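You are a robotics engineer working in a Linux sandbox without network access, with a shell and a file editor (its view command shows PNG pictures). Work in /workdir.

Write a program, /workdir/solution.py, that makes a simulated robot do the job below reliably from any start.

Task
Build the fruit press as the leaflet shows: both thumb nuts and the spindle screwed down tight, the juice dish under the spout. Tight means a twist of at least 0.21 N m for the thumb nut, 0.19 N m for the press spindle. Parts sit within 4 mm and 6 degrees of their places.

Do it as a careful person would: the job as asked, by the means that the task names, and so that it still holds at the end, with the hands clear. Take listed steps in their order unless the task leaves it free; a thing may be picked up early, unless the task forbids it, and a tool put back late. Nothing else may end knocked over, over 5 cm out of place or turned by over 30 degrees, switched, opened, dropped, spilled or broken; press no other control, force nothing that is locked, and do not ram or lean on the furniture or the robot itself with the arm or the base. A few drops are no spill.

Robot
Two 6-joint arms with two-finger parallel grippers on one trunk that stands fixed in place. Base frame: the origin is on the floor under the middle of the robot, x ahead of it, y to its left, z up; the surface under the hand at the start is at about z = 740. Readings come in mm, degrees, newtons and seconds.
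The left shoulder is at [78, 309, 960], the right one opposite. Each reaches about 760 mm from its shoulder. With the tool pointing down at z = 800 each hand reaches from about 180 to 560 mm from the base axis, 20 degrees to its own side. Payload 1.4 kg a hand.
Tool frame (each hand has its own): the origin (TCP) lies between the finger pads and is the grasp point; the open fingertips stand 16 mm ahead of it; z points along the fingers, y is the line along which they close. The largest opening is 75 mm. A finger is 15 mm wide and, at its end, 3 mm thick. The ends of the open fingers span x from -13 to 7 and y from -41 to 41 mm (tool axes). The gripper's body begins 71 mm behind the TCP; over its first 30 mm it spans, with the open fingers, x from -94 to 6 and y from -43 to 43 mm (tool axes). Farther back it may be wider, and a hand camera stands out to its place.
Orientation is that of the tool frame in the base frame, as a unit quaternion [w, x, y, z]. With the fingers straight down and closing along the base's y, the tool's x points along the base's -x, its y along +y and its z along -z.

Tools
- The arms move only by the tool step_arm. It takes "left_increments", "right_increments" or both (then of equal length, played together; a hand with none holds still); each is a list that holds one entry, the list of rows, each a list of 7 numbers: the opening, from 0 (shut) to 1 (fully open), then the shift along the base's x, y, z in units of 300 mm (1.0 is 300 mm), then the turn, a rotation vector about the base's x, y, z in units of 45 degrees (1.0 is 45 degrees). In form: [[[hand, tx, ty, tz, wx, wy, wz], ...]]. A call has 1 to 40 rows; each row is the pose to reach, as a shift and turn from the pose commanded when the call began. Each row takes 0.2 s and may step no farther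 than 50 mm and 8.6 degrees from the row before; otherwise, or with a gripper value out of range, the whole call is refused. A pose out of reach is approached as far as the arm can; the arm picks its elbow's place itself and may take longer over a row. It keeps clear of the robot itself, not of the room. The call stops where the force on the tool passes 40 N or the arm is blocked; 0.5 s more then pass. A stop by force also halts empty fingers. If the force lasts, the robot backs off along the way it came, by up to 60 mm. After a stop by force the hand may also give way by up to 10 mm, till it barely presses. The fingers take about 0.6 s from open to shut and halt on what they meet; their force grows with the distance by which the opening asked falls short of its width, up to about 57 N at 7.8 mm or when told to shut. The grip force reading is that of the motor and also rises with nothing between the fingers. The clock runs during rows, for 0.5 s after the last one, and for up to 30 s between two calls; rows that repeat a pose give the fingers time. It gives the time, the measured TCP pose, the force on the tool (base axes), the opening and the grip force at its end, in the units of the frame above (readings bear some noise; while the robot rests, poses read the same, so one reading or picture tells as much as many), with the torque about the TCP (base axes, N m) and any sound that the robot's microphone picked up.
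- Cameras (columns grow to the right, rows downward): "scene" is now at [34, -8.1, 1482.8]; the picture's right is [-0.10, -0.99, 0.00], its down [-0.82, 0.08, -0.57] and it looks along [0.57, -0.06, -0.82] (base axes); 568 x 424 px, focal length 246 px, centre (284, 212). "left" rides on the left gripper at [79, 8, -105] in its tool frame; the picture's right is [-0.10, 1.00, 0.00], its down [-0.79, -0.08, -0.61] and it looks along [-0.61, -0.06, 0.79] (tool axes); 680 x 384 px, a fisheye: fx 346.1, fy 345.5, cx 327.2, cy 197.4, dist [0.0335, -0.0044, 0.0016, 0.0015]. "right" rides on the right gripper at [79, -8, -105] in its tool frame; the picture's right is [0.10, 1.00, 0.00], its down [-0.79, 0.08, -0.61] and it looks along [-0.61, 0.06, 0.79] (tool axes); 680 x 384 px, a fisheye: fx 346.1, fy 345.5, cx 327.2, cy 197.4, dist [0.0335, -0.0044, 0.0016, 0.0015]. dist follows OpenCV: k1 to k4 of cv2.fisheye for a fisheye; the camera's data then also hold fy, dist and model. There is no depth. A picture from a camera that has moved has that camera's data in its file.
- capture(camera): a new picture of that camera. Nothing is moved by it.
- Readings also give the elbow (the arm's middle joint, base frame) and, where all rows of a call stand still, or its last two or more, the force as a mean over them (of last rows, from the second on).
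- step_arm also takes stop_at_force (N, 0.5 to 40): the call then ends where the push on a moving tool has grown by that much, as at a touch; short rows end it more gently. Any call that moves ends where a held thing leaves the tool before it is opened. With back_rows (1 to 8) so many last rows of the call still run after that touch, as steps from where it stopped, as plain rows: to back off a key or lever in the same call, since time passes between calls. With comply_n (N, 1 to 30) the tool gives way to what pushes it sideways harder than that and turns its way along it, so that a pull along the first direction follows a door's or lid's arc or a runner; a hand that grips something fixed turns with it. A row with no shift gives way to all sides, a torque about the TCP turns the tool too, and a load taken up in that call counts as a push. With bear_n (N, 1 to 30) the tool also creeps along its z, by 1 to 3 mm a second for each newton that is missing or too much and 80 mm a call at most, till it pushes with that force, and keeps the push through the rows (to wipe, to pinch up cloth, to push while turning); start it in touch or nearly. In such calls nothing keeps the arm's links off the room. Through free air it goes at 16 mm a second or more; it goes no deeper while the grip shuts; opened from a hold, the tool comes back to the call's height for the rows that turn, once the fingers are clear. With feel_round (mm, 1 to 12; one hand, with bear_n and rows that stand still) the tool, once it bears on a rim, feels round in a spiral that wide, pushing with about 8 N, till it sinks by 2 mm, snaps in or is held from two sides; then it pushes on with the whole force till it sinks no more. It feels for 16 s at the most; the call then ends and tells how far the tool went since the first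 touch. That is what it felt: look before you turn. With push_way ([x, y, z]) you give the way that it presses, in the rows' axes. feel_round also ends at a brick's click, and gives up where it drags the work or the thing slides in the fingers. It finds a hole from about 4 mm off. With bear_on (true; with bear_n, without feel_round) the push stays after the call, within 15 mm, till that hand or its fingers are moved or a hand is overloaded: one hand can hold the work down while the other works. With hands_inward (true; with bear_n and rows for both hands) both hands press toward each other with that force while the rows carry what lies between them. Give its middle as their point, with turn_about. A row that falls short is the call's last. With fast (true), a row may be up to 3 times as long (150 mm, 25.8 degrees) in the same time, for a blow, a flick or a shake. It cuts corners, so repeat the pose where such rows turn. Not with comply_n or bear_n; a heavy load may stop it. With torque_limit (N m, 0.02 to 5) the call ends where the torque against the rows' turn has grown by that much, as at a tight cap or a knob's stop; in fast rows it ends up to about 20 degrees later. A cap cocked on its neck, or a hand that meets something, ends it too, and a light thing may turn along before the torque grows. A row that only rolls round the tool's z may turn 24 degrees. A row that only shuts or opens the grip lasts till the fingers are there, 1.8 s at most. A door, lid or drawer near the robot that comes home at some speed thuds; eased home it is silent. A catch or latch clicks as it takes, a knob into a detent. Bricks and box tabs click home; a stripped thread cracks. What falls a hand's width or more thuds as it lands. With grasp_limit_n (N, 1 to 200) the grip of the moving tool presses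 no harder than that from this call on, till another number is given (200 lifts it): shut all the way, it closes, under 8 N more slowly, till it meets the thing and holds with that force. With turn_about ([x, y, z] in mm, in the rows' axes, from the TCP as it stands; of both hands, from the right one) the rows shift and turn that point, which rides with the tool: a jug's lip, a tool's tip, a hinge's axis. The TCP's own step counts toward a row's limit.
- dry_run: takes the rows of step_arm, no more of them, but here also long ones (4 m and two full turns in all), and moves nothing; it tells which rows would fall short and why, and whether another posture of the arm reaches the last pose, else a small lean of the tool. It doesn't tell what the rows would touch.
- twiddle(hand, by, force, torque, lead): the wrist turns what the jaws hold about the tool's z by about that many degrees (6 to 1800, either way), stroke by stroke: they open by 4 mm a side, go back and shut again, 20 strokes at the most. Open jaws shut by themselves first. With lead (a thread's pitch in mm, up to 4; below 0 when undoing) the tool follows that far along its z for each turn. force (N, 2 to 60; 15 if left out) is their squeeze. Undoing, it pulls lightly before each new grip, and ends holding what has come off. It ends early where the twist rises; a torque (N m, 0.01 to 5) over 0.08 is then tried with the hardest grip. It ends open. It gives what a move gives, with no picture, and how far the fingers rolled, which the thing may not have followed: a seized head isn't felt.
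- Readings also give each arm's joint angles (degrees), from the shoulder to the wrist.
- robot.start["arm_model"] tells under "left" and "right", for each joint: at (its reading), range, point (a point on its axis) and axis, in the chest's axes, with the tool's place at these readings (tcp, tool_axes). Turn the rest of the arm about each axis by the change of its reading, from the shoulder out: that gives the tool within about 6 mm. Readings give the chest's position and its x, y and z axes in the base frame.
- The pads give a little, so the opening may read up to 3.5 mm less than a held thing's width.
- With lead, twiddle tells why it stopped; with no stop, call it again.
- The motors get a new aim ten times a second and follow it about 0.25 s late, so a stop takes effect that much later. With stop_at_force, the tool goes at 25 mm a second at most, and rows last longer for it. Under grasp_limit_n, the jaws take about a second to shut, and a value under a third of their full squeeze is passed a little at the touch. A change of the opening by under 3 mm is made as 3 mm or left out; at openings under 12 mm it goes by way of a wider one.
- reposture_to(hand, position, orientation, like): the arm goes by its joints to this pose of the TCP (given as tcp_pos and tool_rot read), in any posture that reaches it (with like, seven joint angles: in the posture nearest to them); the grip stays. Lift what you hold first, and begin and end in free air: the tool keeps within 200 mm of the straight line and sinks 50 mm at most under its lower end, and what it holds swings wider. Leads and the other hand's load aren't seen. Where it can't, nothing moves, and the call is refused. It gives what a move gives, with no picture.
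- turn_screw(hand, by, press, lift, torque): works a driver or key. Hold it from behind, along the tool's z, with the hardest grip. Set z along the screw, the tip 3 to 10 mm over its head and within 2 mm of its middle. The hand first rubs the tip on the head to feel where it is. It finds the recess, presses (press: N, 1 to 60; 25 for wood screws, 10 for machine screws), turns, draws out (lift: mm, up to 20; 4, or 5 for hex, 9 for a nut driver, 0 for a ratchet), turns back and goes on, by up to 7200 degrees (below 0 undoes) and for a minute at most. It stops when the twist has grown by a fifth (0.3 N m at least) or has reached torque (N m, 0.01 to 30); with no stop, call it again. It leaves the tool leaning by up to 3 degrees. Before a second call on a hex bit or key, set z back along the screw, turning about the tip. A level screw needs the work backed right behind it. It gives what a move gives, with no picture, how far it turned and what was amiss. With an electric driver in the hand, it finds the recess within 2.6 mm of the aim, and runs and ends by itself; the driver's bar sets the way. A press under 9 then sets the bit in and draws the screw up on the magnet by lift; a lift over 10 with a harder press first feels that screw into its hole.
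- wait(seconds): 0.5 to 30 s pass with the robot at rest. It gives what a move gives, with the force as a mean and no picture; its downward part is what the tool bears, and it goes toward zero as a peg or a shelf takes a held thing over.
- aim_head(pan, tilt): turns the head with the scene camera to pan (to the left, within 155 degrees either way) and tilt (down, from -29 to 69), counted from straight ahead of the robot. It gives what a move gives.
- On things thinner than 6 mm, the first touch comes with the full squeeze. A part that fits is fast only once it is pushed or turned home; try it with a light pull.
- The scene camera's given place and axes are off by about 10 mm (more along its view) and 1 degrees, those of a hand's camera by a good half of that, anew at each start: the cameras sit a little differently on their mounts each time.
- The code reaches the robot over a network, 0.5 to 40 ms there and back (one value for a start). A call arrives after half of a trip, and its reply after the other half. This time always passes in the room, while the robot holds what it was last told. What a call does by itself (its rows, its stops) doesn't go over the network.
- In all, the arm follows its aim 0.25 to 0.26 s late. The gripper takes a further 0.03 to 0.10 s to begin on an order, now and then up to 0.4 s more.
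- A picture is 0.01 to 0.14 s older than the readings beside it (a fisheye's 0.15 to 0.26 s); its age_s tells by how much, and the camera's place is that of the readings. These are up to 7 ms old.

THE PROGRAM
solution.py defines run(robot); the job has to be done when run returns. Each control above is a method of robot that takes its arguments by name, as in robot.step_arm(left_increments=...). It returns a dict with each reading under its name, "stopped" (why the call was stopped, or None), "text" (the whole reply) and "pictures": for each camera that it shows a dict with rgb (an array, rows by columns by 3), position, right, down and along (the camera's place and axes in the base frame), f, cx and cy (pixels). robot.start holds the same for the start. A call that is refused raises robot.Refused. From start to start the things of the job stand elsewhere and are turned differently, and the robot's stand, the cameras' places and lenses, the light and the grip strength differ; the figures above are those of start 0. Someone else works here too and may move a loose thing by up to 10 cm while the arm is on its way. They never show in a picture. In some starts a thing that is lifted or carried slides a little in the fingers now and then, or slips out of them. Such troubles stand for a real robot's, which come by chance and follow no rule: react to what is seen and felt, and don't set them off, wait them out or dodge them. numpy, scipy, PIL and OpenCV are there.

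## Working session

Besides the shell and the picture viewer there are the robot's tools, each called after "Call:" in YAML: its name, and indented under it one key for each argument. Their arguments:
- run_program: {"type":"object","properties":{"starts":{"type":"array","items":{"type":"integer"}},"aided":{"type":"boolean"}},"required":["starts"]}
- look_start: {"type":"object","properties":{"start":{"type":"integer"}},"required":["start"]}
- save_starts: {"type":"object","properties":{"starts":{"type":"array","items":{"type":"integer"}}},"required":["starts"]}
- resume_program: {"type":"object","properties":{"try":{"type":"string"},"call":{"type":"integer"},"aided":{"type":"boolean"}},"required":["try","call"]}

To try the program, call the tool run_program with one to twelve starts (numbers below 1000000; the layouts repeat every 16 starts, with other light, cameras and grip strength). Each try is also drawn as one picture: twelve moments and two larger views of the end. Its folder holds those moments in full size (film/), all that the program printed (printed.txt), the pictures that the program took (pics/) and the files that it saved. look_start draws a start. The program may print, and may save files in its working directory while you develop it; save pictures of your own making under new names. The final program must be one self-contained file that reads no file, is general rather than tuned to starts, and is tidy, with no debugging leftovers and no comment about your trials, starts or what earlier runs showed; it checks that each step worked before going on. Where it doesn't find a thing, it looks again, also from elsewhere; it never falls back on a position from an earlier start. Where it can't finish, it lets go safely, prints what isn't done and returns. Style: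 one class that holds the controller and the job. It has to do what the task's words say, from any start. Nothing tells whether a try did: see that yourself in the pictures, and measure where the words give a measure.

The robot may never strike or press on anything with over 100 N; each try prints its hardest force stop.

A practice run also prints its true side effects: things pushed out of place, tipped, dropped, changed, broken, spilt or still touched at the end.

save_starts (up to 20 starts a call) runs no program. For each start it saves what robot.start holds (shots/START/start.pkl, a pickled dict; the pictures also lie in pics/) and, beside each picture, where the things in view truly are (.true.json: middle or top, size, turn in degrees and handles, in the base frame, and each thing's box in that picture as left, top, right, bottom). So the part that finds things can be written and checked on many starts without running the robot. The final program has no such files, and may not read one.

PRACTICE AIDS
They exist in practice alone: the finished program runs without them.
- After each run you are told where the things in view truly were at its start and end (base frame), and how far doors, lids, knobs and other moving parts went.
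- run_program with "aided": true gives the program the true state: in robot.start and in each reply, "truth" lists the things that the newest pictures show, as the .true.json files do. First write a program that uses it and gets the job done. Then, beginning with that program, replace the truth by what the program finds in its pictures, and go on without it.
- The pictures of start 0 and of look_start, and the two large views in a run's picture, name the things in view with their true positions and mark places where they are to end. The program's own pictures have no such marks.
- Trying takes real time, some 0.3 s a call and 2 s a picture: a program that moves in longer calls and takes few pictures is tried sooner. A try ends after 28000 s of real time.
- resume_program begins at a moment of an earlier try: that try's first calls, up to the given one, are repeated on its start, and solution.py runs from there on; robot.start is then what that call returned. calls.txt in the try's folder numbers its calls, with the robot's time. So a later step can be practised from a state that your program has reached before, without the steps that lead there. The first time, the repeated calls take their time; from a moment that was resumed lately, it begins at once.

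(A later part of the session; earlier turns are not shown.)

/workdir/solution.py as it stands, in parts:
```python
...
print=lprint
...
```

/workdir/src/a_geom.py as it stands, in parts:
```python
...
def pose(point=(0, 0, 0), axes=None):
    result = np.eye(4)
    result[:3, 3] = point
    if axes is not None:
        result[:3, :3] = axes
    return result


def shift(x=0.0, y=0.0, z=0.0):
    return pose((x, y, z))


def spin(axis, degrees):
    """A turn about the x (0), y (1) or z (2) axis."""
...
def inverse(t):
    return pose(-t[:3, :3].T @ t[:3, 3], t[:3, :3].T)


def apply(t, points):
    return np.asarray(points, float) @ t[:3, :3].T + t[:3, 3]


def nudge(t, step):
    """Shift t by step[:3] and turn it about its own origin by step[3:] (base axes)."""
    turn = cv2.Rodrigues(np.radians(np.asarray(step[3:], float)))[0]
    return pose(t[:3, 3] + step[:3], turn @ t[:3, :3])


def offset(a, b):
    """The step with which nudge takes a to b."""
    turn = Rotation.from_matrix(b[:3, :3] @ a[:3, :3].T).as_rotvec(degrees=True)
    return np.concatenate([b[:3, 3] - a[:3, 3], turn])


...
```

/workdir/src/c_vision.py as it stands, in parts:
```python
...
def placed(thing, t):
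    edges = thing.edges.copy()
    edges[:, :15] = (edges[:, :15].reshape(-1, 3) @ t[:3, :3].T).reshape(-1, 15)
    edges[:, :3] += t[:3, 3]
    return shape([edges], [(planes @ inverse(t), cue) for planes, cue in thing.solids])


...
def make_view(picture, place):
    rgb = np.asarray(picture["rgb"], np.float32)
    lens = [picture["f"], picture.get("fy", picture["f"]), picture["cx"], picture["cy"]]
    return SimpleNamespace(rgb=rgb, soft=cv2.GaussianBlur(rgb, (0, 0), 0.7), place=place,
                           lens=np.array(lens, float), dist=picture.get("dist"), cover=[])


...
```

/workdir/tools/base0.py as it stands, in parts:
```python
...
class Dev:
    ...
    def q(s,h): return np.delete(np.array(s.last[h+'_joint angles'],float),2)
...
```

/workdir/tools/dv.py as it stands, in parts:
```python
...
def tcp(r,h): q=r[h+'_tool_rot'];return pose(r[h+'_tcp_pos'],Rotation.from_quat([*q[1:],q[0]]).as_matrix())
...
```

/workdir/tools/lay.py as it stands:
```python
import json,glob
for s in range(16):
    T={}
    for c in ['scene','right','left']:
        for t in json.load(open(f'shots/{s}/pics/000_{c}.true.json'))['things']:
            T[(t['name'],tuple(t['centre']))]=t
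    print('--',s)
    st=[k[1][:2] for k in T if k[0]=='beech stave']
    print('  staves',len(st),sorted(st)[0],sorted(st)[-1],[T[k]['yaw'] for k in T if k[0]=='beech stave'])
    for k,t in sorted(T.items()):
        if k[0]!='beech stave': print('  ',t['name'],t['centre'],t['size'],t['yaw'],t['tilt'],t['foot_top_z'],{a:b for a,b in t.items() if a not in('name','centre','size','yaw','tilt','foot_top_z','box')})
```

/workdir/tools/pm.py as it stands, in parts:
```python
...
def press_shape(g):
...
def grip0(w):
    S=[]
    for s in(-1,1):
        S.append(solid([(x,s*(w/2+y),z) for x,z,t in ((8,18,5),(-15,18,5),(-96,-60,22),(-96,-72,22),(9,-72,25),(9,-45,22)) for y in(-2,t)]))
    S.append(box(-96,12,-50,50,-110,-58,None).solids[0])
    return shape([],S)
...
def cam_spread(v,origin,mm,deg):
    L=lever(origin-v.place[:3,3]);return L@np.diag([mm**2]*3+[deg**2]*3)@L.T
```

```bash
cd /workdir && cat tools/base0.py && cat tools/dv.py && cat tools/pm.py && cat tools/ba.py && cat solution.py | tail -60
```

```text
import numpy as np, time, pickle, json
from scipy.spatial.transform import Rotation as Rot
np.set_printoptions(precision=2,suppress=True,linewidth=150)
def rv(v): return Rot.from_rotvec(v).as_matrix()
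def Rz(d): return rv([0,0,np.radians(d)])
def Ry(d): return rv([0,np.radians(d),0])
def Rx(d): return rv([np.radians(d),0,0])
DOWN=np.diag([-1.,1,-1])
def tool(heading,tilt): return Rz(heading)@Ry(-tilt)@DOWN
SIDE={'left':1,'right':-1}
LO=np.array([-148,-88,2,-88,2,-118.]);HI=np.array([173,118,175,88,178,118.])
def fk(h,q):
    s=SIDE[h]
    R=Rz(-s*q[0]);p=np.array([60,300.*s,960])+R@[20,0,0]
    R=R@Ry(q[1]);p=p+R@[0,0,264.]
    R=R@Ry(q[2]-90);p=p+R@[245,0,60.]
    R=R@Ry(q[3]);p=p+R@[74,0,0]
    R=R@Rz(s*(q[4]-90))@Rx(-s*q[5])
    return p+R@[166.3,0,-44],R@np.array([[0,0,1],[0,1,0],[-1,0,0.]])
def ik(h,p,R):
    s=SIDE[h]
    W=p-166.3*R[:,2]-44*R[:,0]-[60,300.*s,960]
    a=np.arctan2(W[1],W[0]);r=np.hypot(W[0],W[1])-20
    L=Rz(-np.degrees(a))@R
    z=L[:,2];yaw=np.arcsin(np.clip(z[1],-1,1));pitch=np.arctan2(-z[2],z[0])
    x=r-74*np.cos(pitch);y=W[2]+74*np.sin(pitch)
    d=np.hypot(x,y);l2=np.hypot(245,60)
    c=(264**2+d*d-l2*l2)/(2*264*d)
    if abs(c)>1: return None
    q1=np.pi/2-np.arctan2(y,x)-np.arccos(c)
    ex,ey=x-264*np.sin(q1),y-264*np.cos(q1)
    fore=-np.arctan2(ey,ex)+np.arctan2(60,245)
    M=(Ry(np.degrees(pitch))@Rz(np.degrees(yaw))).T@L[:,1]
    roll=np.arctan2(M[2],M[1])
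    return np.degrees([-s*a,q1,fore-q1+np.pi/2,pitch-fore,np.pi/2+s*yaw,-s*roll])
def quat(q): return Rot.from_quat([q[1],q[2],q[3],q[0]]).as_matrix()
class Dev:
    def __init__(s,robot):
        s.r=robot;s.last=robot.start;s.op={h:min(1,robot.start[h+'_opening']/75) for h in SIDE};s.log=[]
    def pose(s,h): return np.array(s.last[h+'_tcp_pos'],float),quat(s.last[h+'_tool_rot'])
    def q(s,h): return np.delete(np.array(s.last[h+'_joint angles'],float),2)
    def call(s,name,**k):
        t=time.time();r=getattr(s.r,name)(**k)
        if 'left_tcp_pos' in r: s.last=r
        s.dt=time.time()-t
        return r
    def rel(s,h,d,w=(0,0,0),op=None,step=35,deg=7,hold=1,**k):
        if op is not None:s.op[h]=op
        d=np.array(d,float);w=np.array(w,float)
        n=int(max(1,np.ceil(np.linalg.norm(d)/step),np.ceil(np.linalg.norm(w)/deg)))
        rows=[[s.op[h],*(d*min(i,n)/n/300),*(w*min(i,n)/n/45)] for i in range(1,n+1+hold)]
        return s.call('step_arm',**{h+'_increments':[rows]},**k)
    def go(s,h,p,R,**k):
        p0,R0=s.pose(h);q=ik(h,np.array(p,float),R)
        if q is None or (q<LO).any() or (q>HI).any(): print('IK!',h,p,q)
        r=s.rel(h,np.array(p)-p0,np.degrees(Rot.from_matrix(R@R0.T).as_rotvec()),**k)
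        p1,R1=s.pose(h)
        print('go',h,np.array(p),'err',p1-p,np.degrees(Rot.from_matrix(R1@R.T).as_rotvec()),'F',r[h+'_contact_force'],'q',s.q(h),r['stopped'],'dt %.1f'%s.dt,list(r.get('pictures',{})))
        return r
    def snap(s,cam,tag=''):
        r=s.call('capture',camera=cam);print('snap',cam,tag,'dt %.1f'%s.dt)
        s.log.append((tag,cam,r['pictures'][cam],{k:v for k,v in s.last.items() if k not in('pictures','text')},r.get('truth')));return r
    def save(s,name='log.pkl'): pickle.dump(s.log,open(name,'wb'))
def jmove(d,h,q,cmd,n=None,hold=1,**k):
    q0=cmd[h];p0,R0=fk(h,q0)
    n=n or int(max(1,np.ceil(np.abs(q-q0).max()/5.0)))
    while True:
        P=[fk(h,q0+(q-q0)*i/n) for i in range(n+1)]
        if all(np.linalg.norm(a[0]-b[0])<45 and Rot.from_matrix(a[1]@b[1].T).magnitude()<np.radians(8) for a,b in zip(P,P[1:])):break
        n+=1
    P=P[1:]+[P[-1]]*hold
    for i in range(0,len(P),38):
        rows=[[d.op[h],*((p-p0)/300),*(np.degrees(Rot.from_matrix(R@R0.T).as_rotvec())/45)] for p,R in P[i:i+38]]
        r=d.call('step_arm',**{h+'_increments':[rows]},**k);p0,R0=P[i:i+38][-1]
    cmd[h]=q.copy();return r
LOGF=[]
def lprint(*a,**k):
    LOGF.append(' '.join(map(str,a)));open('out.txt','w').write('\n'.join(LOGF)+'\n')
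# dev utilities on top of src/
import pickle,json,time,sys,glob,os
for _f in sorted(glob.glob('/workdir/src/[a-e]_*.py')): exec(compile(open(_f).read(),_f,'exec'))
np.set_printoptions(precision=2,suppress=True,linewidth=170)
def given(c):
    R=np.array([c['right'],c['down'],c['along']],float).T;u,_,v=np.linalg.svd(R);return pose(c['position'],u@v)
def tcp(r,h): q=r[h+'_tool_rot'];return pose(r[h+'_tcp_pos'],Rotation.from_quat([*q[1:],q[0]]).as_matrix())
def draw(view,items,sc=2,crop=None,others=(),text=''):
    im=cv2.resize(np.clip(view.rgb,0,255).astype(np.uint8)[:,:,::-1],None,fx=sc,fy=sc,interpolation=cv2.INTER_CUBIC).copy()
    for k,(th,t) in enumerate(items):
        m=match_edges(view,th,t,others,3)
        if m is None: continue
        miss,merit,st=nearest_peaks(m,np.zeros(len(m.index)),1)
        for u,e,s_ in zip(m.pixels,miss,st):
            c=(0,255,255) if abs(e)<1.2 and s_>.3 else (255,0,255)
            cv2.circle(im,tuple(((u+.5)*sc*16-8).round().astype(int).tolist()),int(9*max(1,sc/2)),c,-1,cv2.LINE_AA,4)
    if crop is not None: x0,y0,x1,y1=[int(v*sc) for v in crop];im=im[max(y0,0):y1,max(x0,0):x1]
    if view.dist is not None: im=im[::-1,::-1].copy()
    cv2.putText(im,text,(4,14),0,.5,(255,0,0),1)
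    return im
def sheet(ims,cols,out='view/a.png'):
    H=max(i.shape[0] for i in ims);W=max(i.shape[1] for i in ims)
    ims=[cv2.copyMakeBorder(i,0,H-i.shape[0],0,W-i.shape[1],0) for i in ims]
    while len(ims)%cols: ims.append(ims[0]*0)
    cv2.imwrite(out,np.vstack([np.hstack(ims[i:i+cols]) for i in range(0,len(ims),cols)]))
exec(open('/workdir/tools/dv.py').read())
G0=dict(ap=59,zt=812,ri=46.5,ro=56,sw=12,ch=1.2,Ro=72,Ri=68.5,zr=808,zu=796,rp=42,bl=118,bw=10,zb=766,z0=753,bx=-38,sx=-98,spw=9,zs0=798,zs1=806,py=106,pr=7,zsh=904,sr=4,bhx=110,bhy=125)
def press_shape(g):
    g=SimpleNamespace(**g);parts=[]
    for k in range(10):
        r0,r1,w,z,c=g.ri,g.ro,g.sw,g.zt,g.ch;E=[]
        for a,b,n,cnt in (((r0,-w),(r0,w),(1,0),4),((r1,-w),(r1,w),(-1,0),4),((r0,w),(r1,w),(0,-1),2),((r0,-w),(r1,-w),(0,1),2)):
            n=np.array([*n,0.]);a=np.array([*a,z]);b=np.array([*b,z]);gap=np.linalg.norm(b-a)/cnt
            E+=[line(a-c*UP,b-c*UP,n,n+UP,UP,DARK,1,gap),line(a-c*n,b-c*n,n,-n-UP,UP,DARK,1,gap)]
        E.append(line((g.ap,-16,z),(g.ap,16,z),(-1,0,0),UP,UP,BRIGHT,1,6.4))
        parts.append(placed(shape(E),spin(2,36*k)))
    rim=circle(g.zr*UP,g.Ri,DARK,60);rim.edges=rim.edges[np.r_[0:28,32:60]]
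    gut=cylinder(g.Ro,g.zu,g.zr,GREEN,sides=60,gap=20)
    parts+=[rim,gut,prism(polygon(g.ap/np.cos(np.pi/10),10),g.zr,g.zt-g.ch-.01,None),cylinder(g.rp,g.z0,g.zu,GREEN,sides=40,gap=(g.zu-g.z0)/6),
      box(-g.bw,g.bw,-g.bl,g.bl,g.z0,g.zb,GREEN,gap=6.3),box(g.sx,-66,-g.spw,g.spw,g.zs0,g.zs1,GREEN,gap=9.1),
      box(g.bx-g.bhx,g.bx+g.bhx,-g.bhy,g.bhy,740,g.z0,None)]
    c=[(g.bx-g.bhx,-g.bhy),(g.bx+g.bhx,-g.bhy),(g.bx+g.bhx,g.bhy),(g.bx-g.bhx,g.bhy)]
    for k in range(4):
        a,b=np.array([*c[k-1],g.z0]),np.array([*c[k],g.z0]);n=unit(np.cross(b-a,UP))
        parts.append(shape([line(a,b,-n,n,UP,WOOD,0,np.linalg.norm(b-a)/16)]))
    for s in(-1,1):
        parts+=[cylinder(g.pr,g.zb,g.zsh,ANY,(0,s*g.py),sides=16,gap=(g.zsh-g.zb)/18),cylinder(g.sr,g.zsh,933,ANY,(0,s*g.py),sides=12,gap=(933-g.zsh)/6)]
    return join(*parts)
def grip0(w):
    S=[]
    for s in(-1,1):
        S.append(solid([(x,s*(w/2+y),z) for x,z,t in ((8,18,5),(-15,18,5),(-96,-60,22),(-96,-72,22),(9,-72,25),(9,-45,22)) for y in(-2,t)]))
    S.append(box(-96,12,-50,50,-110,-58,None).solids[0])
    return shape([],S)
def green_blob(v):
    s=cv2.GaussianBlur(v.rgb,(0,0),1.5);m=((s[...,1]-s[...,0])/(s.mean(2)+20)>.12).astype(np.uint8)
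    m=cv2.morphologyEx(m,cv2.MORPH_CLOSE,np.ones((7,7),np.uint8));d=cv2.distanceTransform(m,cv2.DIST_L2,3)
    n,l=cv2.connectedComponents((d>d.max()*.3).astype(np.uint8));y,x=np.nonzero(l==l.flat[d.argmax()]);return np.array([x.mean(),y.mean()])
def cam_spread(v,origin,mm,deg):
    L=lever(origin-v.place[:3,3]);return L@np.diag([mm**2]*3+[deg**2]*3)@L.T
def bundle(builder,g,free,obs,iters=6,lensfree=None,reach=(6,5,4,3,3,3,3,3),sig=3.0,verbose=True):
    """obs: list of dicts(view,t,spread,others,grp); builder(g[,ob])->shape. refines g[free], ob['t'] and lens per grp"""
    g=dict(g);g_init=dict(g)
    grps=sorted({o['grp'] for o in obs}) if lensfree else []
    nl=len(lensfree) if lensfree else 0
    N=len(free)+nl*len(grps)
    def bump(v,k,e):
        if k=='f': v.lens[:2]*=1+e/346
        elif k=='cx': v.lens[2]+=e
        elif k=='cy': v.lens[3]+=e
        elif k=='k1': v.dist=np.array(v.dist)+[e/300,0,0,0]
    tot=np.zeros(N)
    for it in range(iters):
        cache={}
        def shapes(o):
            key=o.get('key')
            if key not in cache:
                B=(lambda g:builder(g,o)) if key is not None else builder
                S=B(g);D=[]
                for k in free:
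                    S2=B({**g,k:g[k]+1e-3})
                    D.append((S2.edges[:,:3]-S.edges[:,:3])/1e-3 if len(S2.edges)==len(S.edges) else (S.edges[:,:3]-B({**g,k:g[k]-1e-3}).edges[:,:3])/1e-3)
                cache[key]=S,np.array(D).reshape(len(free),-1,3)
            return cache[key]
        H=np.eye(N)/sig**2;b=np.zeros(N);b[:len(free)]=[(g_init[k]-g[k])/sig**2 for k in free];b[len(free):]=-tot[len(free):]/sig**2;sh=[];rm=[]
        for o in obs:
            S,D=shapes(o);vs=o['views'] if 'views' in o else [o['view']]
            f=fit(vs,S,o['t'],o['spread'],o.get('others',()),3,o.get('prior'));o['t']=f.pose;o['fit']=f;sh.append(f.share)
            Js,Ms,Ws=[],[],[]
            for v in vs:
                m=match_edges(v,S,o['t'],o.get('others',()),reach[it]+1)
                if m is None: continue
                miss,merit,st=nearest_peaks(m,np.zeros(len(m.index)),reach[it]/3)
                J=np.zeros((len(miss),N));J[:,:len(free)]=np.einsum('ni,kni->nk',m.rates[:,:3]@o['t'][:3,:3],D[:,m.index])
                for j,k in enumerate(lensfree or []):
                    bump(v,k,.01);u=project(v,apply(o['t'],S.edges[m.index,:3]));bump(v,k,-.01)
                    J[:,len(free)+nl*grps.index(o['grp'])+j]=((u-m.pixels)*m.normals).sum(1)/.01
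                Js.append(np.hstack([J,m.rates]));Ms.append(miss);Ws.append(merit);rm.append(miss[(abs(miss)<1.2)&(st>.3)])
            if not Js: continue
            J,miss,w=np.vstack(Js),np.concatenate(Ms),np.concatenate(Ws)
            A=J.T@(J*w[:,None]);c=J.T@(miss*w);Si=np.linalg.inv(o['spread']);A[N:,N:]+=Si
            if o.get('prior') is not None: c[N:]+=Si@offset(o['t'],o['prior'])
            X=A[:N,N:]@np.linalg.inv(A[N:,N:]);H+=A[:N,:N]-X@A[N:,:N];b+=c[:N]-X@c[N:]
        d=np.linalg.solve(H,b)*1.3;tot+=d
        for k,e in zip(free,d): g[k]=float(g[k]+e)
        for o in obs:
            for j,k in enumerate(lensfree or []): bump(o['view'],k,d[len(free)+nl*grps.index(o['grp'])+j])
        if verbose: print(it,'share %.3f min %.2f rms %.3f'%(np.mean(sh),min(sh),np.concatenate(rm).std()))
    sd=np.sqrt(np.diag(np.linalg.inv(H)))
    print(' '.join('%s=%.2f(%.2f)'%(k,g[k],s) for k,s in zip(free,sd)))
    if nl: print(grps);print(tot[len(free):].reshape(-1,nl).T)
    return g
        t=time.time();r=getattr(s.r,name)(**k)
        if 'left_tcp_pos' in r: s.last=r
        s.dt=time.time()-t
        return r
    def rel(s,h,d,w=(0,0,0),op=None,step=35,deg=7,hold=1,**k):
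        if op is not None:s.op[h]=op
        d=np.array(d,float);w=np.array(w,float)
        n=int(max(1,np.ceil(np.linalg.norm(d)/step),np.ceil(np.linalg.norm(w)/deg)))
        rows=[[s.op[h],*(d*min(i,n)/n/300),*(w*min(i,n)/n/45)] for i in range(1,n+1+hold)]
        return s.call('step_arm',**{h+'_increments':[rows]},**k)
    def go(s,h,p,R,**k):
        p0,R0=s.pose(h);q=ik(h,np.array(p,float),R)
        if q is None or (q<LO).any() or (q>HI).any(): print('IK!',h,p,q)
        r=s.rel(h,np.array(p)-p0,np.degrees(Rot.from_matrix(R@R0.T).as_rotvec()),**k)
        p1,R1=s.pose(h)
        print('go',h,np.array(p),'err',p1-p,np.degrees(Rot.from_matrix(R1@R.T).as_rotvec()),'F',r[h+'_contact_force'],'q',s.q(h),r['stopped'],'dt %.1f'%s.dt,list(r.get('pictures',{})))
        return r
    def snap(s,cam,tag=''):
        r=s.call('capture',camera=cam);print('snap',cam,tag,'dt %.1f'%s.dt)
        s.log.append((tag,cam,r['pictures'][cam],{k:v for k,v in s.last.items() if k not in('pictures','text')},r.get('truth')));return r
    def save(s,name='log.pkl'): pickle.dump(s.log,open(name,'wb'))
def jmove(d,h,q,cmd,n=None,hold=1,**k):
    q0=cmd[h];p0,R0=fk(h,q0)
    n=n or int(max(1,np.ceil(np.abs(q-q0).max()/5.0)))
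    while True:
        P=[fk(h,q0+(q-q0)*i/n) for i in range(n+1)]
        if all(np.linalg.norm(a[0]-b[0])<45 and Rot.from_matrix(a[1]@b[1].T).magnitude()<np.radians(8) for a,b in zip(P,P[1:])):break
        n+=1
    P=P[1:]+[P[-1]]*hold
    for i in range(0,len(P),38):
        rows=[[d.op[h],*((p-p0)/300),*(np.degrees(Rot.from_matrix(R@R0.T).as_rotvec())/45)] for p,R in P[i:i+38]]
        r=d.call('step_arm',**{h+'_increments':[rows]},**k);p0,R0=P[i:i+38][-1]
    cmd[h]=q.copy();return r
LOGF=[]
def lprint(*a,**k):
    LOGF.append(' '.join(map(str,a)));open('out.txt','w').write('\n'.join(LOGF)+'\n')
print=lprint
def run(robot):
    d=Dev(robot)
    cmd={h:ik(h,*d.pose(h)) for h in SIDE}
    def to(h,p,R,**k):
        q=ik(h,np.array(p,float),R);assert (q>LO).all() and (q<HI).all(),(p,q);return jmove(d,h,q,cmd,**k)
    d.op['right']=0
    to('right',(330,-170,1000),tool(45,45))
    for p,R in [((340,60,950),tool(0,0)),((340,60,960),tool(-45,0)),((340,40,960),tool(-85,0)),((380,60,960),tool(0,40)),((340,60,960),tool(60,0)),((340,20,960),tool(-60,45))]:
        to('left',p,R);d.snap('right','grip');d.snap('scene','grip')
    h='left';p0=np.array([480,100.,980]);R=tool(-30,35);to(h,p0,R)
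    def rep(tag,p):
        pm,Rm=d.pose(h);print(tag,pm-p,np.degrees(Rot.from_matrix(Rm@R.T).as_rotvec()),d.last[h+'_contact_force'],d.last['time'])
    rep('arr',p0)
    for i in range(4): d.call('wait',seconds=.5);rep('wait',p0)
    for hold in (0,3):
      for dp in [(1,0,0),(2,0,0),(3,0,0),(3,1,0),(3,2,0),(3,3,0),(3,3,-1),(3,3,-2),(3,3,-3),(3,3,-10),(3,3,-10),(3,3,-10),(0,0,0)]:
        p=p0+dp;to(h,p,R,hold=hold);rep(str(dp),p)
      d.call('wait',seconds=1);rep('wait',p)
    for i in range(3):
        to(h,p0,R,hold=1);to(h,p0-[0,0,20],R,n=10,hold=0);rep('slow',p0-[0,0,20])
    for i in range(3):
        to(h,p0,R,hold=1);r=to(h,p0-[0,0,20],R,n=4,hold=0,stop_at_force=6);rep('saf %s'%r['stopped'],p0-[0,0,20])
    d.save()
```

View /workdir/start0/pics/000_scene.png

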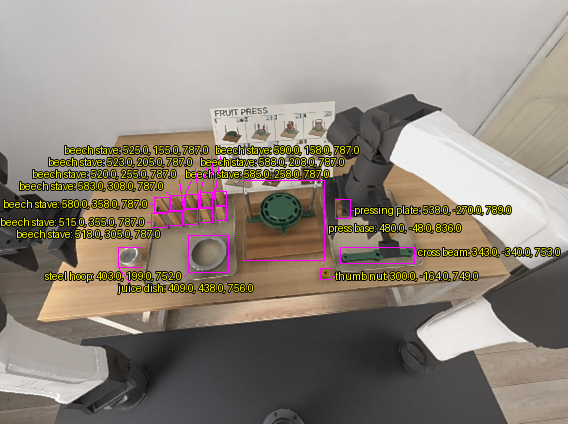

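```bash
cd /workdir && python tools/lay.py | cut -c1-260 | head -40; cat tools/t.py | head -60; ls view runs; python -c "
import json;print(json.dumps(json.load(open('shots/4/pics/000_scene.true.json')))[:2500])"
```

```text
-- 0
  staves 10 (515.0, 355.0) (590.0, 158.0) [-87.0, -87.0, -87.0, -87.0, -87.0, -87.0, -87.0, -87.0, -87.0, -87.0]
   cross beam [343.0, -340.0, 753.0] [238.0, 36.0, 16.0] -90.0 0 [745.0, 761.0] {}
   juice dish [409.0, 438.0, 756.0] [56.0, 56.0, 33.0] -65.0 0 [740.0, 773.0] {}
   press base [480.0, -48.0, 836.0] [250.0, 220.0, 193.0] -89.0 0 [740.0, 933.0] {}
   pressing plate [538.0, -270.0, 789.0] [87.0, 87.0, 89.0] -90.0 0 [745.0, 834.0] {}
   steel hoop [403.0, 199.0, 752.0] [125.0, 125.0, 15.0] -87.0 0 [745.0, 760.0] {}
   thumb nut [300.0, -164.0, 749.0] [30.0, 30.0, 18.0] 96.0 0 [740.0, 758.0] {}
-- 1
  staves 10 (508.0, 307.0) (575.0, 207.0) [-89.0, -89.0, -89.0, -89.0, -89.0, -89.0, -89.0, -89.0, -89.0, -89.0]
   cross beam [343.0, -340.0, 753.0] [238.0, 36.0, 16.0] -90.0 0 [745.0, 761.0] {}
   juice dish [409.0, 362.0, 761.0] [56.0, 56.0, 33.0] 60.0 0 [745.0, 778.0] {}
   press base [487.0, -35.0, 836.0] [250.0, 220.0, 193.0] -94.0 0 [740.0, 933.0] {}
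   pressing plate [538.0, -270.0, 789.0] [87.0, 87.0, 89.0] -90.0 0 [745.0, 834.0] {}
   steel hoop [390.0, 206.0, 752.0] [125.0, 125.0, 15.0] -89.0 0 [745.0, 760.0] {}
   thumb nut [442.0, -240.0, 754.0] [30.0, 30.0, 18.0] -23.0 0 [745.0, 763.0] {}
-- 2
  staves 10 (511.0, 218.0) (576.0, 418.0) [-90.0, -90.0, -90.0, -90.0, -90.0, -90.0, -90.0, -90.0, -90.0, -90.0]
   cross beam [343.0, -290.0, 753.0] [238.0, 36.0, 16.0] -90.0 0 [745.0, 761.0] {}
   juice dish [374.0, 419.0, 761.0] [56.0, 56.0, 33.0] -144.0 0 [745.0, 778.0] {}
   press base [507.0, 20.0, 836.0] [250.0, 220.0, 193.0] -92.0 0 [740.0, 933.0] {}
   pressing plate [538.0, -220.0, 789.0] [87.0, 87.0, 89.0] -90.0 0 [745.0, 834.0] {}
   steel hoop [391.0, 268.0, 752.0] [125.0, 125.0, 15.0] -90.0 0 [745.0, 760.0] {}
   thumb nut [416.0, -169.0, 754.0] [30.0, 30.0, 18.0] -87.0 0 [745.0, 763.0] {}
-- 3
  staves 10 (453.0, 160.0) (518.0, 360.0) [-90.0, -90.0, -90.0, -90.0, -90.0, -90.0, -90.0, -90.0, -90.0, -90.0]
   cross beam [312.0, -346.0, 753.0] [238.0, 36.0, 16.0] -89.0 0 [745.0, 761.0] {}
   juice dish [287.0, 345.0, 761.0] [56.0, 56.0, 33.0] -169.0 0 [745.0, 778.0] {}
   press base [420.0, -39.0, 836.0] [250.0, 220.0, 193.0] -97.0 0 [740.0, 933.0] {}
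   pressing plate [507.0, -274.0, 789.0] [87.0, 87.0, 89.0] -89.0 0 [745.0, 834.0] {}
   steel hoop [350.0, 202.0, 752.0] [125.0, 125.0, 15.0] -157.0 0 [745.0, 760.0] {}
   thumb nut [406.0, -234.0, 754.0] [30.0, 30.0, 18.0] 23.0 0 [745.0, 763.0] {}
-- 4
  staves 10 (455.0, 318.0) (524.0, 119.0) [-89.0, -89.0, -89.0, -89.0, -89.0, -89.0, -89.0, -89.0, -89.0, -89.0]
   cross beam [293.0, -390.0, 753.0] [238.0, 36.0, 16.0] -90.0 0 [745.0, 761.0] {}
   juice dish [345.0, 283.0, 761.0] [56.0, 56.0, 33.0] 44.0 0 [745.0, 778.0] {}
   press base [407.0, -89.0, 836.0] [250.0, 220.0, 193.0] -84.0 0 [740.0, 933.0] {}
   pressing plate [488.0, -320.0, 789.0] [87.0, 87.0, 89.0] -90.0 0 [745.0, 834.0] {}
   steel hoop [338.0, 165.0, 752.0] [125.0, 125.0, 15.0] -89.0 0 [745.0, 760.0] {}
   thumb nut [395.0, -308.0, 754.0] [30.0, 30.0, 18.0] 92.0 0 [745.0, 763.0] {}
exec(open('/workdir/tools/pm.py').read());exec(open('/workdir/tools/ba.py').read())
F=pickle.load(open('view/fit0.pkl','rb'));Ls={s:pickle.load(open(f'runs/005_start{s}/log.pkl','rb')) for s in (0,3,4,11)}
obs=[]
for s,i,h,W,C,sh in F:
    tag,h,c,r,_=Ls[s][i];v=make_view(c,given(c));v.cover=placed(grip0(r[h+'_opening']),tcp(r,h)).solids
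    t=v.place@inverse(C)@W;obs.append(dict(view=v,t=t,spread=cam_spread(v,t[:3,3],20,10),grp=(s,h[0]),s=s,i=i,h=h,W=W,r=r));c['rgb']=None
g={**G0,'sx':-88,'zs0':796,'zs1':803,'spw':8,'zu':794}
g=bundle(press_shape,g,[k for k in G0 if k not in('zt','bhy','bhx')],obs,8,['f','cx','cy','k1'])
pickle.dump((g,[(o['s'],o['i'],o['h'],o['W'],o['W']@inverse(o['t'])@o['view'].place,o['view'].place,o['r'],o['view'].lens,o['view'].dist) for o in obs]),open('view/fit1.pkl','wb'))
S=press_shape(g);sheet([draw(o['view'],[(S,o['t'])],3,(180,0,500,260)) for o in obs[3::52]],2)
runs:
002_start1
003_start0
004_start0
005_start0
005_start11
005_start3
005_start4
006_start2

view:
a.png
b.png
fit0.pkl
fit1.pkl
rights.png
scenes0.png
scenes1.png
{"time_s": 0.0, "things": [{"name": "press base", "centre": [407.0, -89.0, 836.0], "size": [250.0, 220.0, 193.0], "yaw": -84.0, "tilt": 0, "foot_top_z": [740.0, 933.0], "box": [233, 210, 332, 302]}, {"name": "beech stave", "centre": [520.0, 319.0, 787.0], "size": [23.0, 9.0, 85.0], "yaw": -89.0, "tilt": 0, "foot_top_z": [745.0, 830.0], "box": [131, 232, 149, 247]}, {"name": "beech stave", "centre": [521.0, 269.0, 787.0], "size": [23.0, 9.0, 85.0], "yaw": -89.0, "tilt": 0, "foot_top_z": [745.0, 830.0], "box": [149, 229, 166, 244]}, {"name": "beech stave", "centre": [522.0, 219.0, 787.0], "size": [23.0, 9.0, 85.0], "yaw": -89.0, "tilt": 0, "foot_top_z": [745.0, 830.0], "box": [167, 226, 182, 241]}, {"name": "beech stave", "centre": [523.0, 169.0, 787.0], "size": [23.0, 9.0, 85.0], "yaw": -89.0, "tilt": 0, "foot_top_z": [745.0, 830.0], "box": [184, 223, 198, 238]}, {"name": "beech stave", "centre": [524.0, 119.0, 787.0], "size": [23.0, 9.0, 85.0], "yaw": -89.0, "tilt": 0, "foot_top_z": [745.0, 830.0], "box": [201, 220, 214, 235]}, {"name": "beech stave",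 "centre": [455.0, 318.0, 787.0], "size": [23.0, 9.0, 85.0], "yaw": -89.0, "tilt": 0, "foot_top_z": [745.0, 830.0], "box": [128, 251, 147, 266]}, {"name": "beech stave", "centre": [456.0, 268.0, 787.0], "size": [23.0, 9.0, 85.0], "yaw": -89.0, "tilt": 0, "foot_top_z": [745.0, 830.0], "box": [147, 248, 165, 263]}, {"name": "beech stave", "centre": [457.0, 218.0, 787.0], "size": [23.0, 9.0, 85.0], "yaw": -89.0, "tilt": 0, "foot_top_z": [745.0, 830.0], "box": [166, 244, 182, 259]}, {"name": "beech stave", "centre": [458.0, 168.0, 787.0], "size": [23.0, 9.0, 85.0], "yaw": -89.0, "tilt": 0, "foot_top_z": [745.0, 830.0], "box": [184, 241, 199, 256]}, {"name": "beech stave", "centre": [459.0, 118.0, 787.0], "size": [23.0, 9.0, 85.0], "yaw": -89.0, "tilt": 0, "foot_top_z": [745.0, 830.0], "box": [202, 238, 215, 253]}, {"name": "steel hoop", "centre": [338.0, 165.0, 752.0], "size": [125.0, 125.0, 15.0], "yaw": -89.0, "tilt": 0, "foot_top_z": [745.0, 760.0], "box": [174, 272, 220, 317]}, {"name": "pressing plate", "centre": [488.0, -320.0, 789.0], "size": [87.0, 87.0, 89.0], "yaw": -90.0, "tilt": 0, "foot_top_z": [745.0, 834.0], "box": [330, 209, 356, 233]}, {"name": "cross beam", "centre": [293.0, -390.0, 753.0], "size": [238.0, 36.0, 16.0], "yaw": -90.0, "tilt": 0, "foot_top_z": [745.0, 761.0], "box": [349, 259, 425, 283]}, {"name": "juice dish", "centre": [345.0, 283.0, 761.0], "size": [56.0, 56.0, 33.0], "yaw": 44.0
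```

```bash
cd /workdir && cat tools/kin0.py | head -50; sed -n 1,200p runs/005_start0/calls.txt | head -8; python - <<'E'
import pickle,numpy as np
S=pickle.load(open('shots/0/start.pkl','rb'))
print(S.keys())
am=S['arm_model']['left']
print(am.keys() if isinstance(am,dict) else type(am))
print(am)
E
```

```text
import pickle,numpy as np
from scipy.spatial.transform import Rotation as Rot
np.set_printoptions(precision=2,suppress=True,linewidth=150)
for s in (0,1,5):
  d=pickle.load(open(f'shots/{s}/start.pkl','rb'))
  for h in ('left','right'):
    m=d['arm_model'][h]
    # bring to the reference configuration
    ref=np.array([0,0,0,90,0,90,0.])
    P=np.array(m['point'],float);A=np.array(m['axis'],float);t=np.array(m['tcp']);X=np.array(m['tool_axes']).T
    for i in range(7):
        if i==2: continue
        R=Rot.from_rotvec(A[i]/np.linalg.norm(A[i])*np.radians(ref[i]-m['at'][i])).as_matrix()
        P[i+1:]=(P[i+1:]-P[i])@R.T+P[i];A[i+1:]=A[i+1:]@R.T;t=R@(t-P[i])+P[i];X=R@X
    print(s,h);print(np.hstack([P,A]));print(t,X.T.ravel())
1 1.9 s step_arm
2 6.3 s step_arm
3 6.3 s capture
4 10.8 s step_arm
5 10.9 s capture
6 13.8 s step_arm
7 13.8 s capture
8 15.8 s step_arm
dict_keys(['stopped', 'text', 'time', 'left_tcp_pos', 'left_tool_rot', 'left_contact_force', 'left_ft_torque', 'left_opening', 'left_grasp_force', 'left_joint angles', 'left_elbow', 'right_tcp_pos', 'right_tool_rot', 'right_contact_force', 'right_ft_torque', 'right_opening', 'right_grasp_force', 'right_joint angles', 'right_elbow', 'chest position', 'chest axes', 'head pan, tilt', 'pictures', 'arm_model'])
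dict_keys(['at', 'range', 'point', 'axis', 'slides', 'tcp', 'tool_axes'])
{'at': [-28.1, 5.09, 0.0, 92.02, 82.62, 90.55, -28.1], 'range': [[-148.0, 173.0], [-88.0, 118.0], [0.0, 0.0], [2.0, 175.0], [-88.0, 88.0], [2.0, 178.0], [-118.0, 118.0]], 'point': [[60.0, 300.0, -40.9], [77.7, 309.4, 0.0], [77.7, 309.4, 0.0], [98.3, 320.4, 263.0], [319.3, 438.4, 292.2], [354.5, 457.2, 218.4], [319.6, 439.0, 182.9]], 'axis': [[0.0, 0.0, -1.0], [-0.471, 0.8821, 0.0], [0.0, 0.0, 0.0], [-0.471, 0.8821, 0.0], [-0.471, 0.8821, 0.0], [0.8821, 0.471, 0.0048], [0.0003, -0.0107, 0.9999]], 'slides': [False, False, False, False, False, False, False], 'tcp': [275.6, 440.4, 51.9], 'tool_axes': [[-1.0, 0.0, 0.0003], [0.0001, 0.9999, 0.0107], [-0.0003, 0.0107, -0.9999]]}
```

```bash
cd /workdir && cat > tools/kin1.py <<'E'
exec(open('/workdir/tools/dv.py').read())
from scipy.optimize import least_squares
SIDE={'left':1,'right':-1}
TOOLF=pose([166.3,0,-44],np.array([[0,0,1],[0,1,0],[-1,0,0.]]))
def chain(h,q):
    s=SIDE[h];T=[shift(60,300*s,960)@spin(2,-s*q[0])]
    T.append(T[-1]@shift(20,0,0)@spin(1,q[1]));T.append(T[-1]@shift(0,0,264)@spin(1,q[2]-90))
    T.append(T[-1]@shift(245,0,60)@spin(1,q[3]));T.append(T[-1]@shift(74,0,0)@spin(2,s*(q[4]-90)))
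    T.append(T[-1]@spin(0,-s*q[5]));T.append(T[-1]@TOOLF);return T
def axes(h,T):
    s=SIDE[h];return np.array([-s*T[0][:3,2],T[1][:3,1],T[2][:3,1],T[3][:3,1],s*T[4][:3,2],-s*T[5][:3,0]])
MASS=[(1,1.47,(0,0,132)),(2,.98,(121,0,54)),(3,.467,(60,0,0)),(4,.40,(35,0,0)),(5,.75,(75,0,-8))]
def torque(h,q,M=MASS):
    T=chain(h,q);A=axes(h,T);t=np.zeros(6)
    for k,m,c in M:
        p=apply(T[k],c)
        for j in range(k+1): t[j]+=A[j]@np.cross(p-T[j][:3,3],[0,0,-9.81*m])/1000
    return t
g,F=pickle.load(open('view/fit1.pkl','rb'))
def Q(r,h): return np.delete(np.array(r[h+'_joint angles'],float),2)
E
cat > tools/t.py <<'E'
exec(open('/workdir/tools/kin1.py').read())
for s in (0,3,4,11):
  for h in SIDE:
    R=[f for f in F if f[0]==s and f[2]==h]
    E=np.array([offset(f[5],f[4]) for f in R]);D=np.array([offset(tcp(f[6],h),chain(h,Q(f[6],h))[-1]) for f in R])
    print(s,h,len(R),'mean',E.mean(0),'sd',E.std(0),'fkcheck',abs(D).max(0))
R=[f for f in F if f[0]==0 and f[2]=='left']
for f in R: print(f[1],Q(f[6],'left').round(0),torque('left',Q(f[6],'left')),offset(f[5],f[4]))
E
python tools/t.py
```

```text
0 left 26 mean [5.7  5.98 6.77 2.03 2.66 0.1 ] sd [1.27 1.37 1.42 0.36 0.2  0.21] fkcheck [0.66 0.43 0.66 0.12 0.14 0.15]
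0 right 26 mean [-10.91   4.76   4.75   2.03  -2.36  -4.37] sd [3.52 5.09 2.27 0.9  0.53 0.16] fkcheck [0.61 0.45 0.51 0.15 0.14 0.11]
3 left 26 mean [ 6.5   7.26 -5.33  0.07  3.27  0.74] sd [4.43 1.32 2.44 0.76 0.3  0.23] fkcheck [0.48 0.54 0.62 0.08 0.14 0.18]
3 right 26 mean [ 3.45  0.34 -6.11 -1.22 -0.8  -0.95] sd [1.1  1.62 3.2  0.76 0.56 0.2 ] fkcheck [0.56 0.56 0.5  0.12 0.14 0.14]
4 left 26 mean [ 2.12  9.89  2.43  2.55  0.9  -0.78] sd [3.52 4.   3.58 0.27 0.31 0.19] fkcheck [0.47 0.42 0.61 0.11 0.16 0.12]
4 right 26 mean [ 9.52 -4.17  2.1  -0.94  2.03  2.2 ] sd [1.37 2.43 2.46 0.95 0.65 0.17] fkcheck [0.52 0.37 0.55 0.12 0.12 0.13]
11 left 26 mean [ 4.22  1.84 -2.61  0.49 -1.98 -3.04] sd [2.76 2.38 2.54 0.26 0.3  0.14] fkcheck [0.46 0.52 0.68 0.13 0.12 0.14]
11 right 26 mean [-2.71  0.   -1.77  0.87 -0.65  0.33] sd [1.62 2.64 1.87 0.3  0.23 0.14] fkcheck [0.63 0.53 0.57 0.14 0.14 0.13]
1 [29. 33. 63. 74. 80. -9.] [ 0.   10.14  5.4   0.22  0.11 -0.01] [6.86 6.93 8.94 1.82 2.86 0.13]
2 [ 24.  38.  55.  78.  80. -42.] [ 0.   10.7   5.35  0.22  0.08 -0.  ] [ 5.9   4.55  7.46  1.81  2.66 -0.  ]
3 [ 27.  42.  50.  74.  77. -58.] [ 0.   11.22  5.49  0.39  0.1   0.01] [4.87 7.48 3.97 1.83 2.41 0.4 ]
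4 [ 47.  21.  81.  62. 100.  21.] [ 0.    8.78  5.68  0.43 -0.09  0.  ] [5.47 7.78 6.33 2.5  2.62 0.13]
5 [ 33.  38.  53.  77.  89. -23.] [ 0.   10.76  5.39  0.31 -0.01  0.  ] [4.8  4.55 6.81 2.07 2.56 0.16]
6 [ 17.  35.  58.  79.  73. -54.] [ 0.   10.3   5.33  0.21  0.15 -0.  ] [4.31 5.19 6.41 1.33 2.46 0.11]
7 [32. 36. 55. 73. 84. -6.] [ 0.   10.62  5.5   0.41  0.06 -0.  ] [5.94 7.2  7.14 1.97 2.78 0.16]
8 [ 26.  38.  55.  81.  87. -42.] [ 0.   10.63  5.26  0.13 -0.    0.  ] [7.92 3.16 7.56 1.76 2.91 0.02]
9 [  8.  32.  58.  80.  67. -76.] [0.   9.87 5.34 0.31 0.21 0.01] [2.86 4.39 5.48 0.89 2.51 0.22]
10 [ 20.  39.  52.  78.  81. -72.] [ 0.   10.84  5.41  0.34  0.05  0.01] [4.34 5.32 4.91 1.53 2.3  0.32]
11 [ 36.  32.  66.  68.  88. -27.] [ 0.   10.14  5.59  0.39 -0.    0.  ] [5.9  6.68 6.49 2.28 2.52 0.24]
12 [44. 30. 68. 72. 90. 30.] [ 0.    9.74  5.48  0.28  0.02 -0.  ] [6.84 7.95 4.81 2.03 2.46 0.07]
13 [43. 41. 52. 77. 91. 48.] [ 0.   11.03  5.4   0.3   0.03 -0.01] [ 6.09  6.13  5.71  2.26  2.78 -0.32]
14 [ 46.  39.  55.  83. 101.  23.] [ 0.   10.6   5.19  0.06 -0.11  0.01] [6.34 4.76 5.01 2.33 2.27 0.5 ]
15 [43. 21. 78. 65. 94. 46.] [ 0.    8.74  5.69  0.48 -0.01 -0.01] [ 5.48  7.37  5.44  2.16  2.91 -0.27]
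16 [ 51.  23.  75.  78. 102.  36.] [ 0.    8.69  5.29  0.08 -0.11  0.01] [8.78 6.69 7.68 2.33 2.74 0.33]
17 [ 42.  33.  60.  71. 102.  17.] [ 0.   10.32  5.57  0.44 -0.12  0.01] [ 3.7   5.89  5.81  2.2   2.61 -0.08]
18 [ 30.  42.  49.  76.  83. -37.] [ 0.   11.18  5.43  0.35  0.05  0.  ] [ 5.94  4.48  6.94  2.14  2.69 -0.01]
19 [36. 16. 86. 63. 89.  2.] [ 0.    7.98  5.66  0.41  0.01 -0.  ] [4.67 6.44 7.99 2.23 2.74 0.3 ]
20 [41. 22. 78. 62. 89.  2.] [ 0.    8.91  5.71  0.48  0.02 -0.  ] [4.83 6.96 6.57 2.52 2.46 0.19]
21 [34. 31. 63. 71. 86.  7.] [ 0.    9.94  5.55  0.41  0.05 -0.01] [ 6.23  5.29  8.64  2.14  3.02 -0.18]
22 [29. 31. 67. 72. 84. -4.] [ 0.    9.84  5.45  0.24  0.06 -0.  ] [ 6.12  5.05  9.37  1.87  2.96 -0.05]
23 [ 30.  33.  58.  80.  88. -17.] [ 0.   10.    5.29  0.21  0.01  0.  ] [6.07 4.55 9.18 2.01 2.84 0.39]
24 [ 51.  16.  87.  60. 105.  28.] [ 0.    8.14  5.7   0.45 -0.15  0.01] [5.47 9.1  5.65 2.56 2.58 0.08]
25 [40. 34. 51. 83. 94. 20.] [ 0.   10.06  5.22  0.32 -0.03 -0.  ] [ 4.89  5.4   8.17  2.16  2.68 -0.06]
26 [37. 32. 66. 75. 82. 20.] [ 0.    9.95  5.35  0.14  0.12 -0.01] [ 7.67  6.13  7.49  2.05  2.73 -0.24]
```

```bash
cd /workdir && cat > tools/t.py <<'E'
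exec(open('/workdir/tools/kin1.py').read());exec(open('/workdir/tools/pm.py').read())
S=placed(press_shape(g),shift(0,0,-812));out=[]
Ls={s:pickle.load(open(f'runs/005_start{s}/log.pkl','rb')) for s in (0,3,4,11)}
for s,i,h,W,C,G,r,lens,dist in F:
    c=Ls[s][i][2];v=make_view(c,G);v.lens=lens;v.dist=dist;v.cover=placed(grip0(r[h+'_opening']),tcp(r,h)).solids
    t=G@inverse(C)@W@shift(0,0,812);f=fit([v],S,t,cam_spread(v,t[:3,3],50,20),(),3)
    out.append(dict(s=s,i=i,h=h,W=W@shift(0,0,812),G=G,t=f.pose,cov=f.spread,q=Q(r,h),T=tcp(r,h),share=f.share,r=r))
pickle.dump(out,open('view/fit2.pkl','wb'))
for o in out[:3]: print(np.sqrt(np.diag(o['cov'])),o['share'],o['W'][:3,3],o['t'][:3,3])
E
python tools/t.py
cat > tools/kin2.py <<'E'
exec(open('/workdir/tools/kin1.py').read())
O=pickle.load(open('view/fit2.pkl','rb'))
for o in O:
    o['mount']=inverse(o['T'])@o['G'];o['tau']=torque(o['h'],o['q']);o['ch']=chain(o['h'],o['q'])
    o['Wh']=np.linalg.inv(np.linalg.cholesky(o['cov']+np.diag([.1,.1,.1,.03,.03,.03])**2))
def cam_model(o,dq,m,base=None):
    T=o['T']@inverse(o['ch'][-1])@chain(o['h'],o['q']+dq)[-1]
    C=T@o['mount']@nudge(np.eye(4),m)
    if base is not None:
        b=shift(60,300*SIDE[o['h']],960);C=nudge(b,base)@inverse(b)@C
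    return C
def resid(o,C,W): return offset(o['t'],o['G']@inverse(C)@W)
def solve(s,mode):
    R=[o for o in O if o['s']==s]
    names=['w']+[k+h for h in SIDE for k in mode]
    size=dict(w=3,q=6,m=6,k=5,b=6,t=5);sd=dict(w=[5,5,2],q=[3]*6,m=[4]*3+[1]*3,k=[.2,.3,2,3,3],b=[3]*3+[.5]*3,t=[1]*5)
    def unpack(x):
        P={};i=0
        for n in names: P[n]=x[i:i+size[n[0]]];i+=size[n[0]]
        return P
    def res(x,raw=False):
        P=unpack(x);out=[]
        for o in R:
            h=o['h'];dq=P['q'+h].copy()
            if 'k' in mode: dq[1:]+=P['k'+h]*o['tau'][1:]
            if 't' in mode: dq[1:]+=P['t'+h]*np.tanh(o['tau'][1:]/.03)
            W=nudge(o['W'],[*P['w'][:2],0,0,0,P['w'][2]]);e=resid(o,cam_model(o,dq,P['m'+h],P.get('b'+h)),W)
            out.append(e if raw else o['Wh']@e)
        if raw: return np.array(out)
        return np.concatenate(out+[P[n]/np.array(sd[n[0]]) for n in names])
    r=least_squares(res,np.zeros(sum(size[n[0]] for n in names)),loss='soft_l1',f_scale=2,diff_step=None,x_scale=1.0,max_nfev=12)
    cov=np.linalg.inv(r.jac.T@r.jac);E=res(r.x,True)
    print(s,mode,'chi',np.sqrt((res(r.x)[:6*len(R)]**2).mean()).round(2),'rms',E.std(0))
    return unpack(r.x),unpack(np.sqrt(np.diag(cov))),E,R
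E
cat > tools/t.py <<'E'
exec(open('/workdir/tools/kin2.py').read())
for s in (0,3,4,11):
    for mode in ('qm','qmk'):
        P,Sd,E,R=solve(s,mode)
    for n in P: print('   ',n,P[n],'+-',Sd[n])
E
time python tools/t.py
```

```text
[0.61 0.64 0.81 0.33 0.33 0.32] 0.8931623931623932 [517.99 -47.34 812.  ] [522.9  -62.48 818.5 ]
[0.3  0.75 0.68 0.2  0.21 0.19] 0.8553299492385786 [517.99 -47.34 812.  ] [523.27 -59.51 817.37]
[0.23 0.65 0.67 0.26 0.19 0.14] 0.8792569659442725 [517.99 -47.34 812.  ] [521.06 -62.46 817.63]
0 qm chi 5.52 rms [2.32 2.54 2.42 0.5  1.17 0.19]
0 qmk chi 3.32 rms [0.89 1.14 1.14 0.28 0.26 0.17]
    w [0.07 5.74 0.85] +- [0.83 1.44 0.17]
    qleft [-1.41  1.76 -2.05  3.08 -0.32 -0.55] +- [0.13 0.54 1.17 0.36 0.06 0.86]
    mleft [ 0.36  2.8  -0.31  0.93  0.37  0.1 ] +- [1.87 1.22 1.18 0.09 0.52 0.68]
    kleft [-0.1   0.11  0.46  0.38  0.13] +- [0.03 0.16 0.21 0.42 2.84]
    qright [ 1.05 -4.87 -0.34 -2.85  0.33  2.94] +- [0.16 0.41 1.16 0.32 0.05 1.  ]
    mright [ 0.58 -2.56 -5.37 -0.01 -1.14  1.27] +- [2.25 1.11 1.13 0.08 0.61 0.79]
    kright [ 0.29  0.41  0.14  3.53 -0.02] +- [0.02 0.17 0.22 0.35 2.76]
3 qm chi 2.04 rms [0.83 0.73 0.73 0.21 0.15 0.16]
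3 qmk chi 2.81 rms [1.05 0.99 0.78 0.38 0.32 0.2 ]
    w [-1.47 -0.05  0.46] +- [0.69 1.01 0.14]
    qleft [-1.79  0.86  0.22  1.02 -2.09  0.02] +- [0.1  0.36 1.18 0.29 0.05 0.85]
    mleft [ 0.01  0.42  0.54 -0.37 -0.01  0.01] +- [1.84 0.85 1.11 0.09 0.52 0.67]
    kleft [-0.04  0.16 -0.07 -0.98  0.02] +- [0.02 0.18 0.26 0.34 2.69]
    qright [-0.18  0.67 -0.1  -0.57  0.99 -0.14] +- [0.12 0.36 1.02 0.24 0.05 0.86]
    mright [-0.24 -0.23  0.31 -0.93 -0.33  0.21] +- [1.85 0.67 0.92 0.08 0.53 0.67]
    kright [-0.05  0.15 -0.2  -0.71  0.02] +- [0.02 0.15 0.18 0.32 2.66]
4 qm chi 2.64 rms [0.81 1.06 0.65 0.24 0.24 0.18]
4 qmk chi 4.37 rms [1.15 1.29 1.57 0.54 1.04 0.21]
    w [-0.9  -0.42  0.27] +- [1.   1.33 0.19]
    qleft [-0.66 -0.52  0.03  1.19  0.38 -1.01] +- [0.14 0.56 1.2  0.37 0.07 0.91]
    mleft [ 0.33 -0.46 -0.8   1.31  0.62  0.79] +- [1.99 1.05 1.45 0.14 0.54 0.72]
    kleft [0.   0.05 0.49 0.57 0.  ] +- [0.03 0.16 0.22 0.46 2.83]
    qright [-0.8   1.12 -0.04  0.62 -0.34 -1.88] +- [0.16 0.42 1.09 0.31 0.06 0.96]
    mright [-0.27  0.66  0.38 -1.22  0.58 -1.28] +- [2.08 0.98 1.22 0.09 0.59 0.76]
    kright [-0.17  0.16  0.43 -0.    0.  ] +- [0.02 0.16 0.21 0.46 2.79]
11 qm chi 2.29 rms [0.76 0.87 0.9  0.23 0.2  0.11]
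11 qmk chi 7.71 rms [2.51 1.62 1.97 0.44 0.41 1.37]
    w [ 0.   -0.01  0.05] +- [1.26 2.07 0.27]
    qleft [ 0.12  0.01 -0.04 -0.07  0.03 -0.09] +- [0.17 1.   1.56 0.51 0.14 0.9 ]
    mleft [-0.02  0.    0.01 -0.02 -0.1   0.08] +- [2.01 1.63 1.87 0.17 0.52 0.69]
    kleft [ 0.02 -0.2  -0.01  0.    0.  ] +- [0.06 0.21 0.27 0.68 2.99]
    qright [ 0.2   0.02 -0.02 -0.07 -0.2  -0.01] +- [0.24 0.4  1.29 0.31 0.07 0.86]
    mright [ 0.03 -0.02 -0.01  0.11  0.17  0.05] +- [1.9  1.02 1.18 0.1  0.52 0.68]
    kright [ 0.01 -0.08 -0.02  0.01  0.  ] +- [0.02 0.19 0.25 0.37 2.72]
real	0m15.029s
user	0m19.382s
sys	0m0.032s
```

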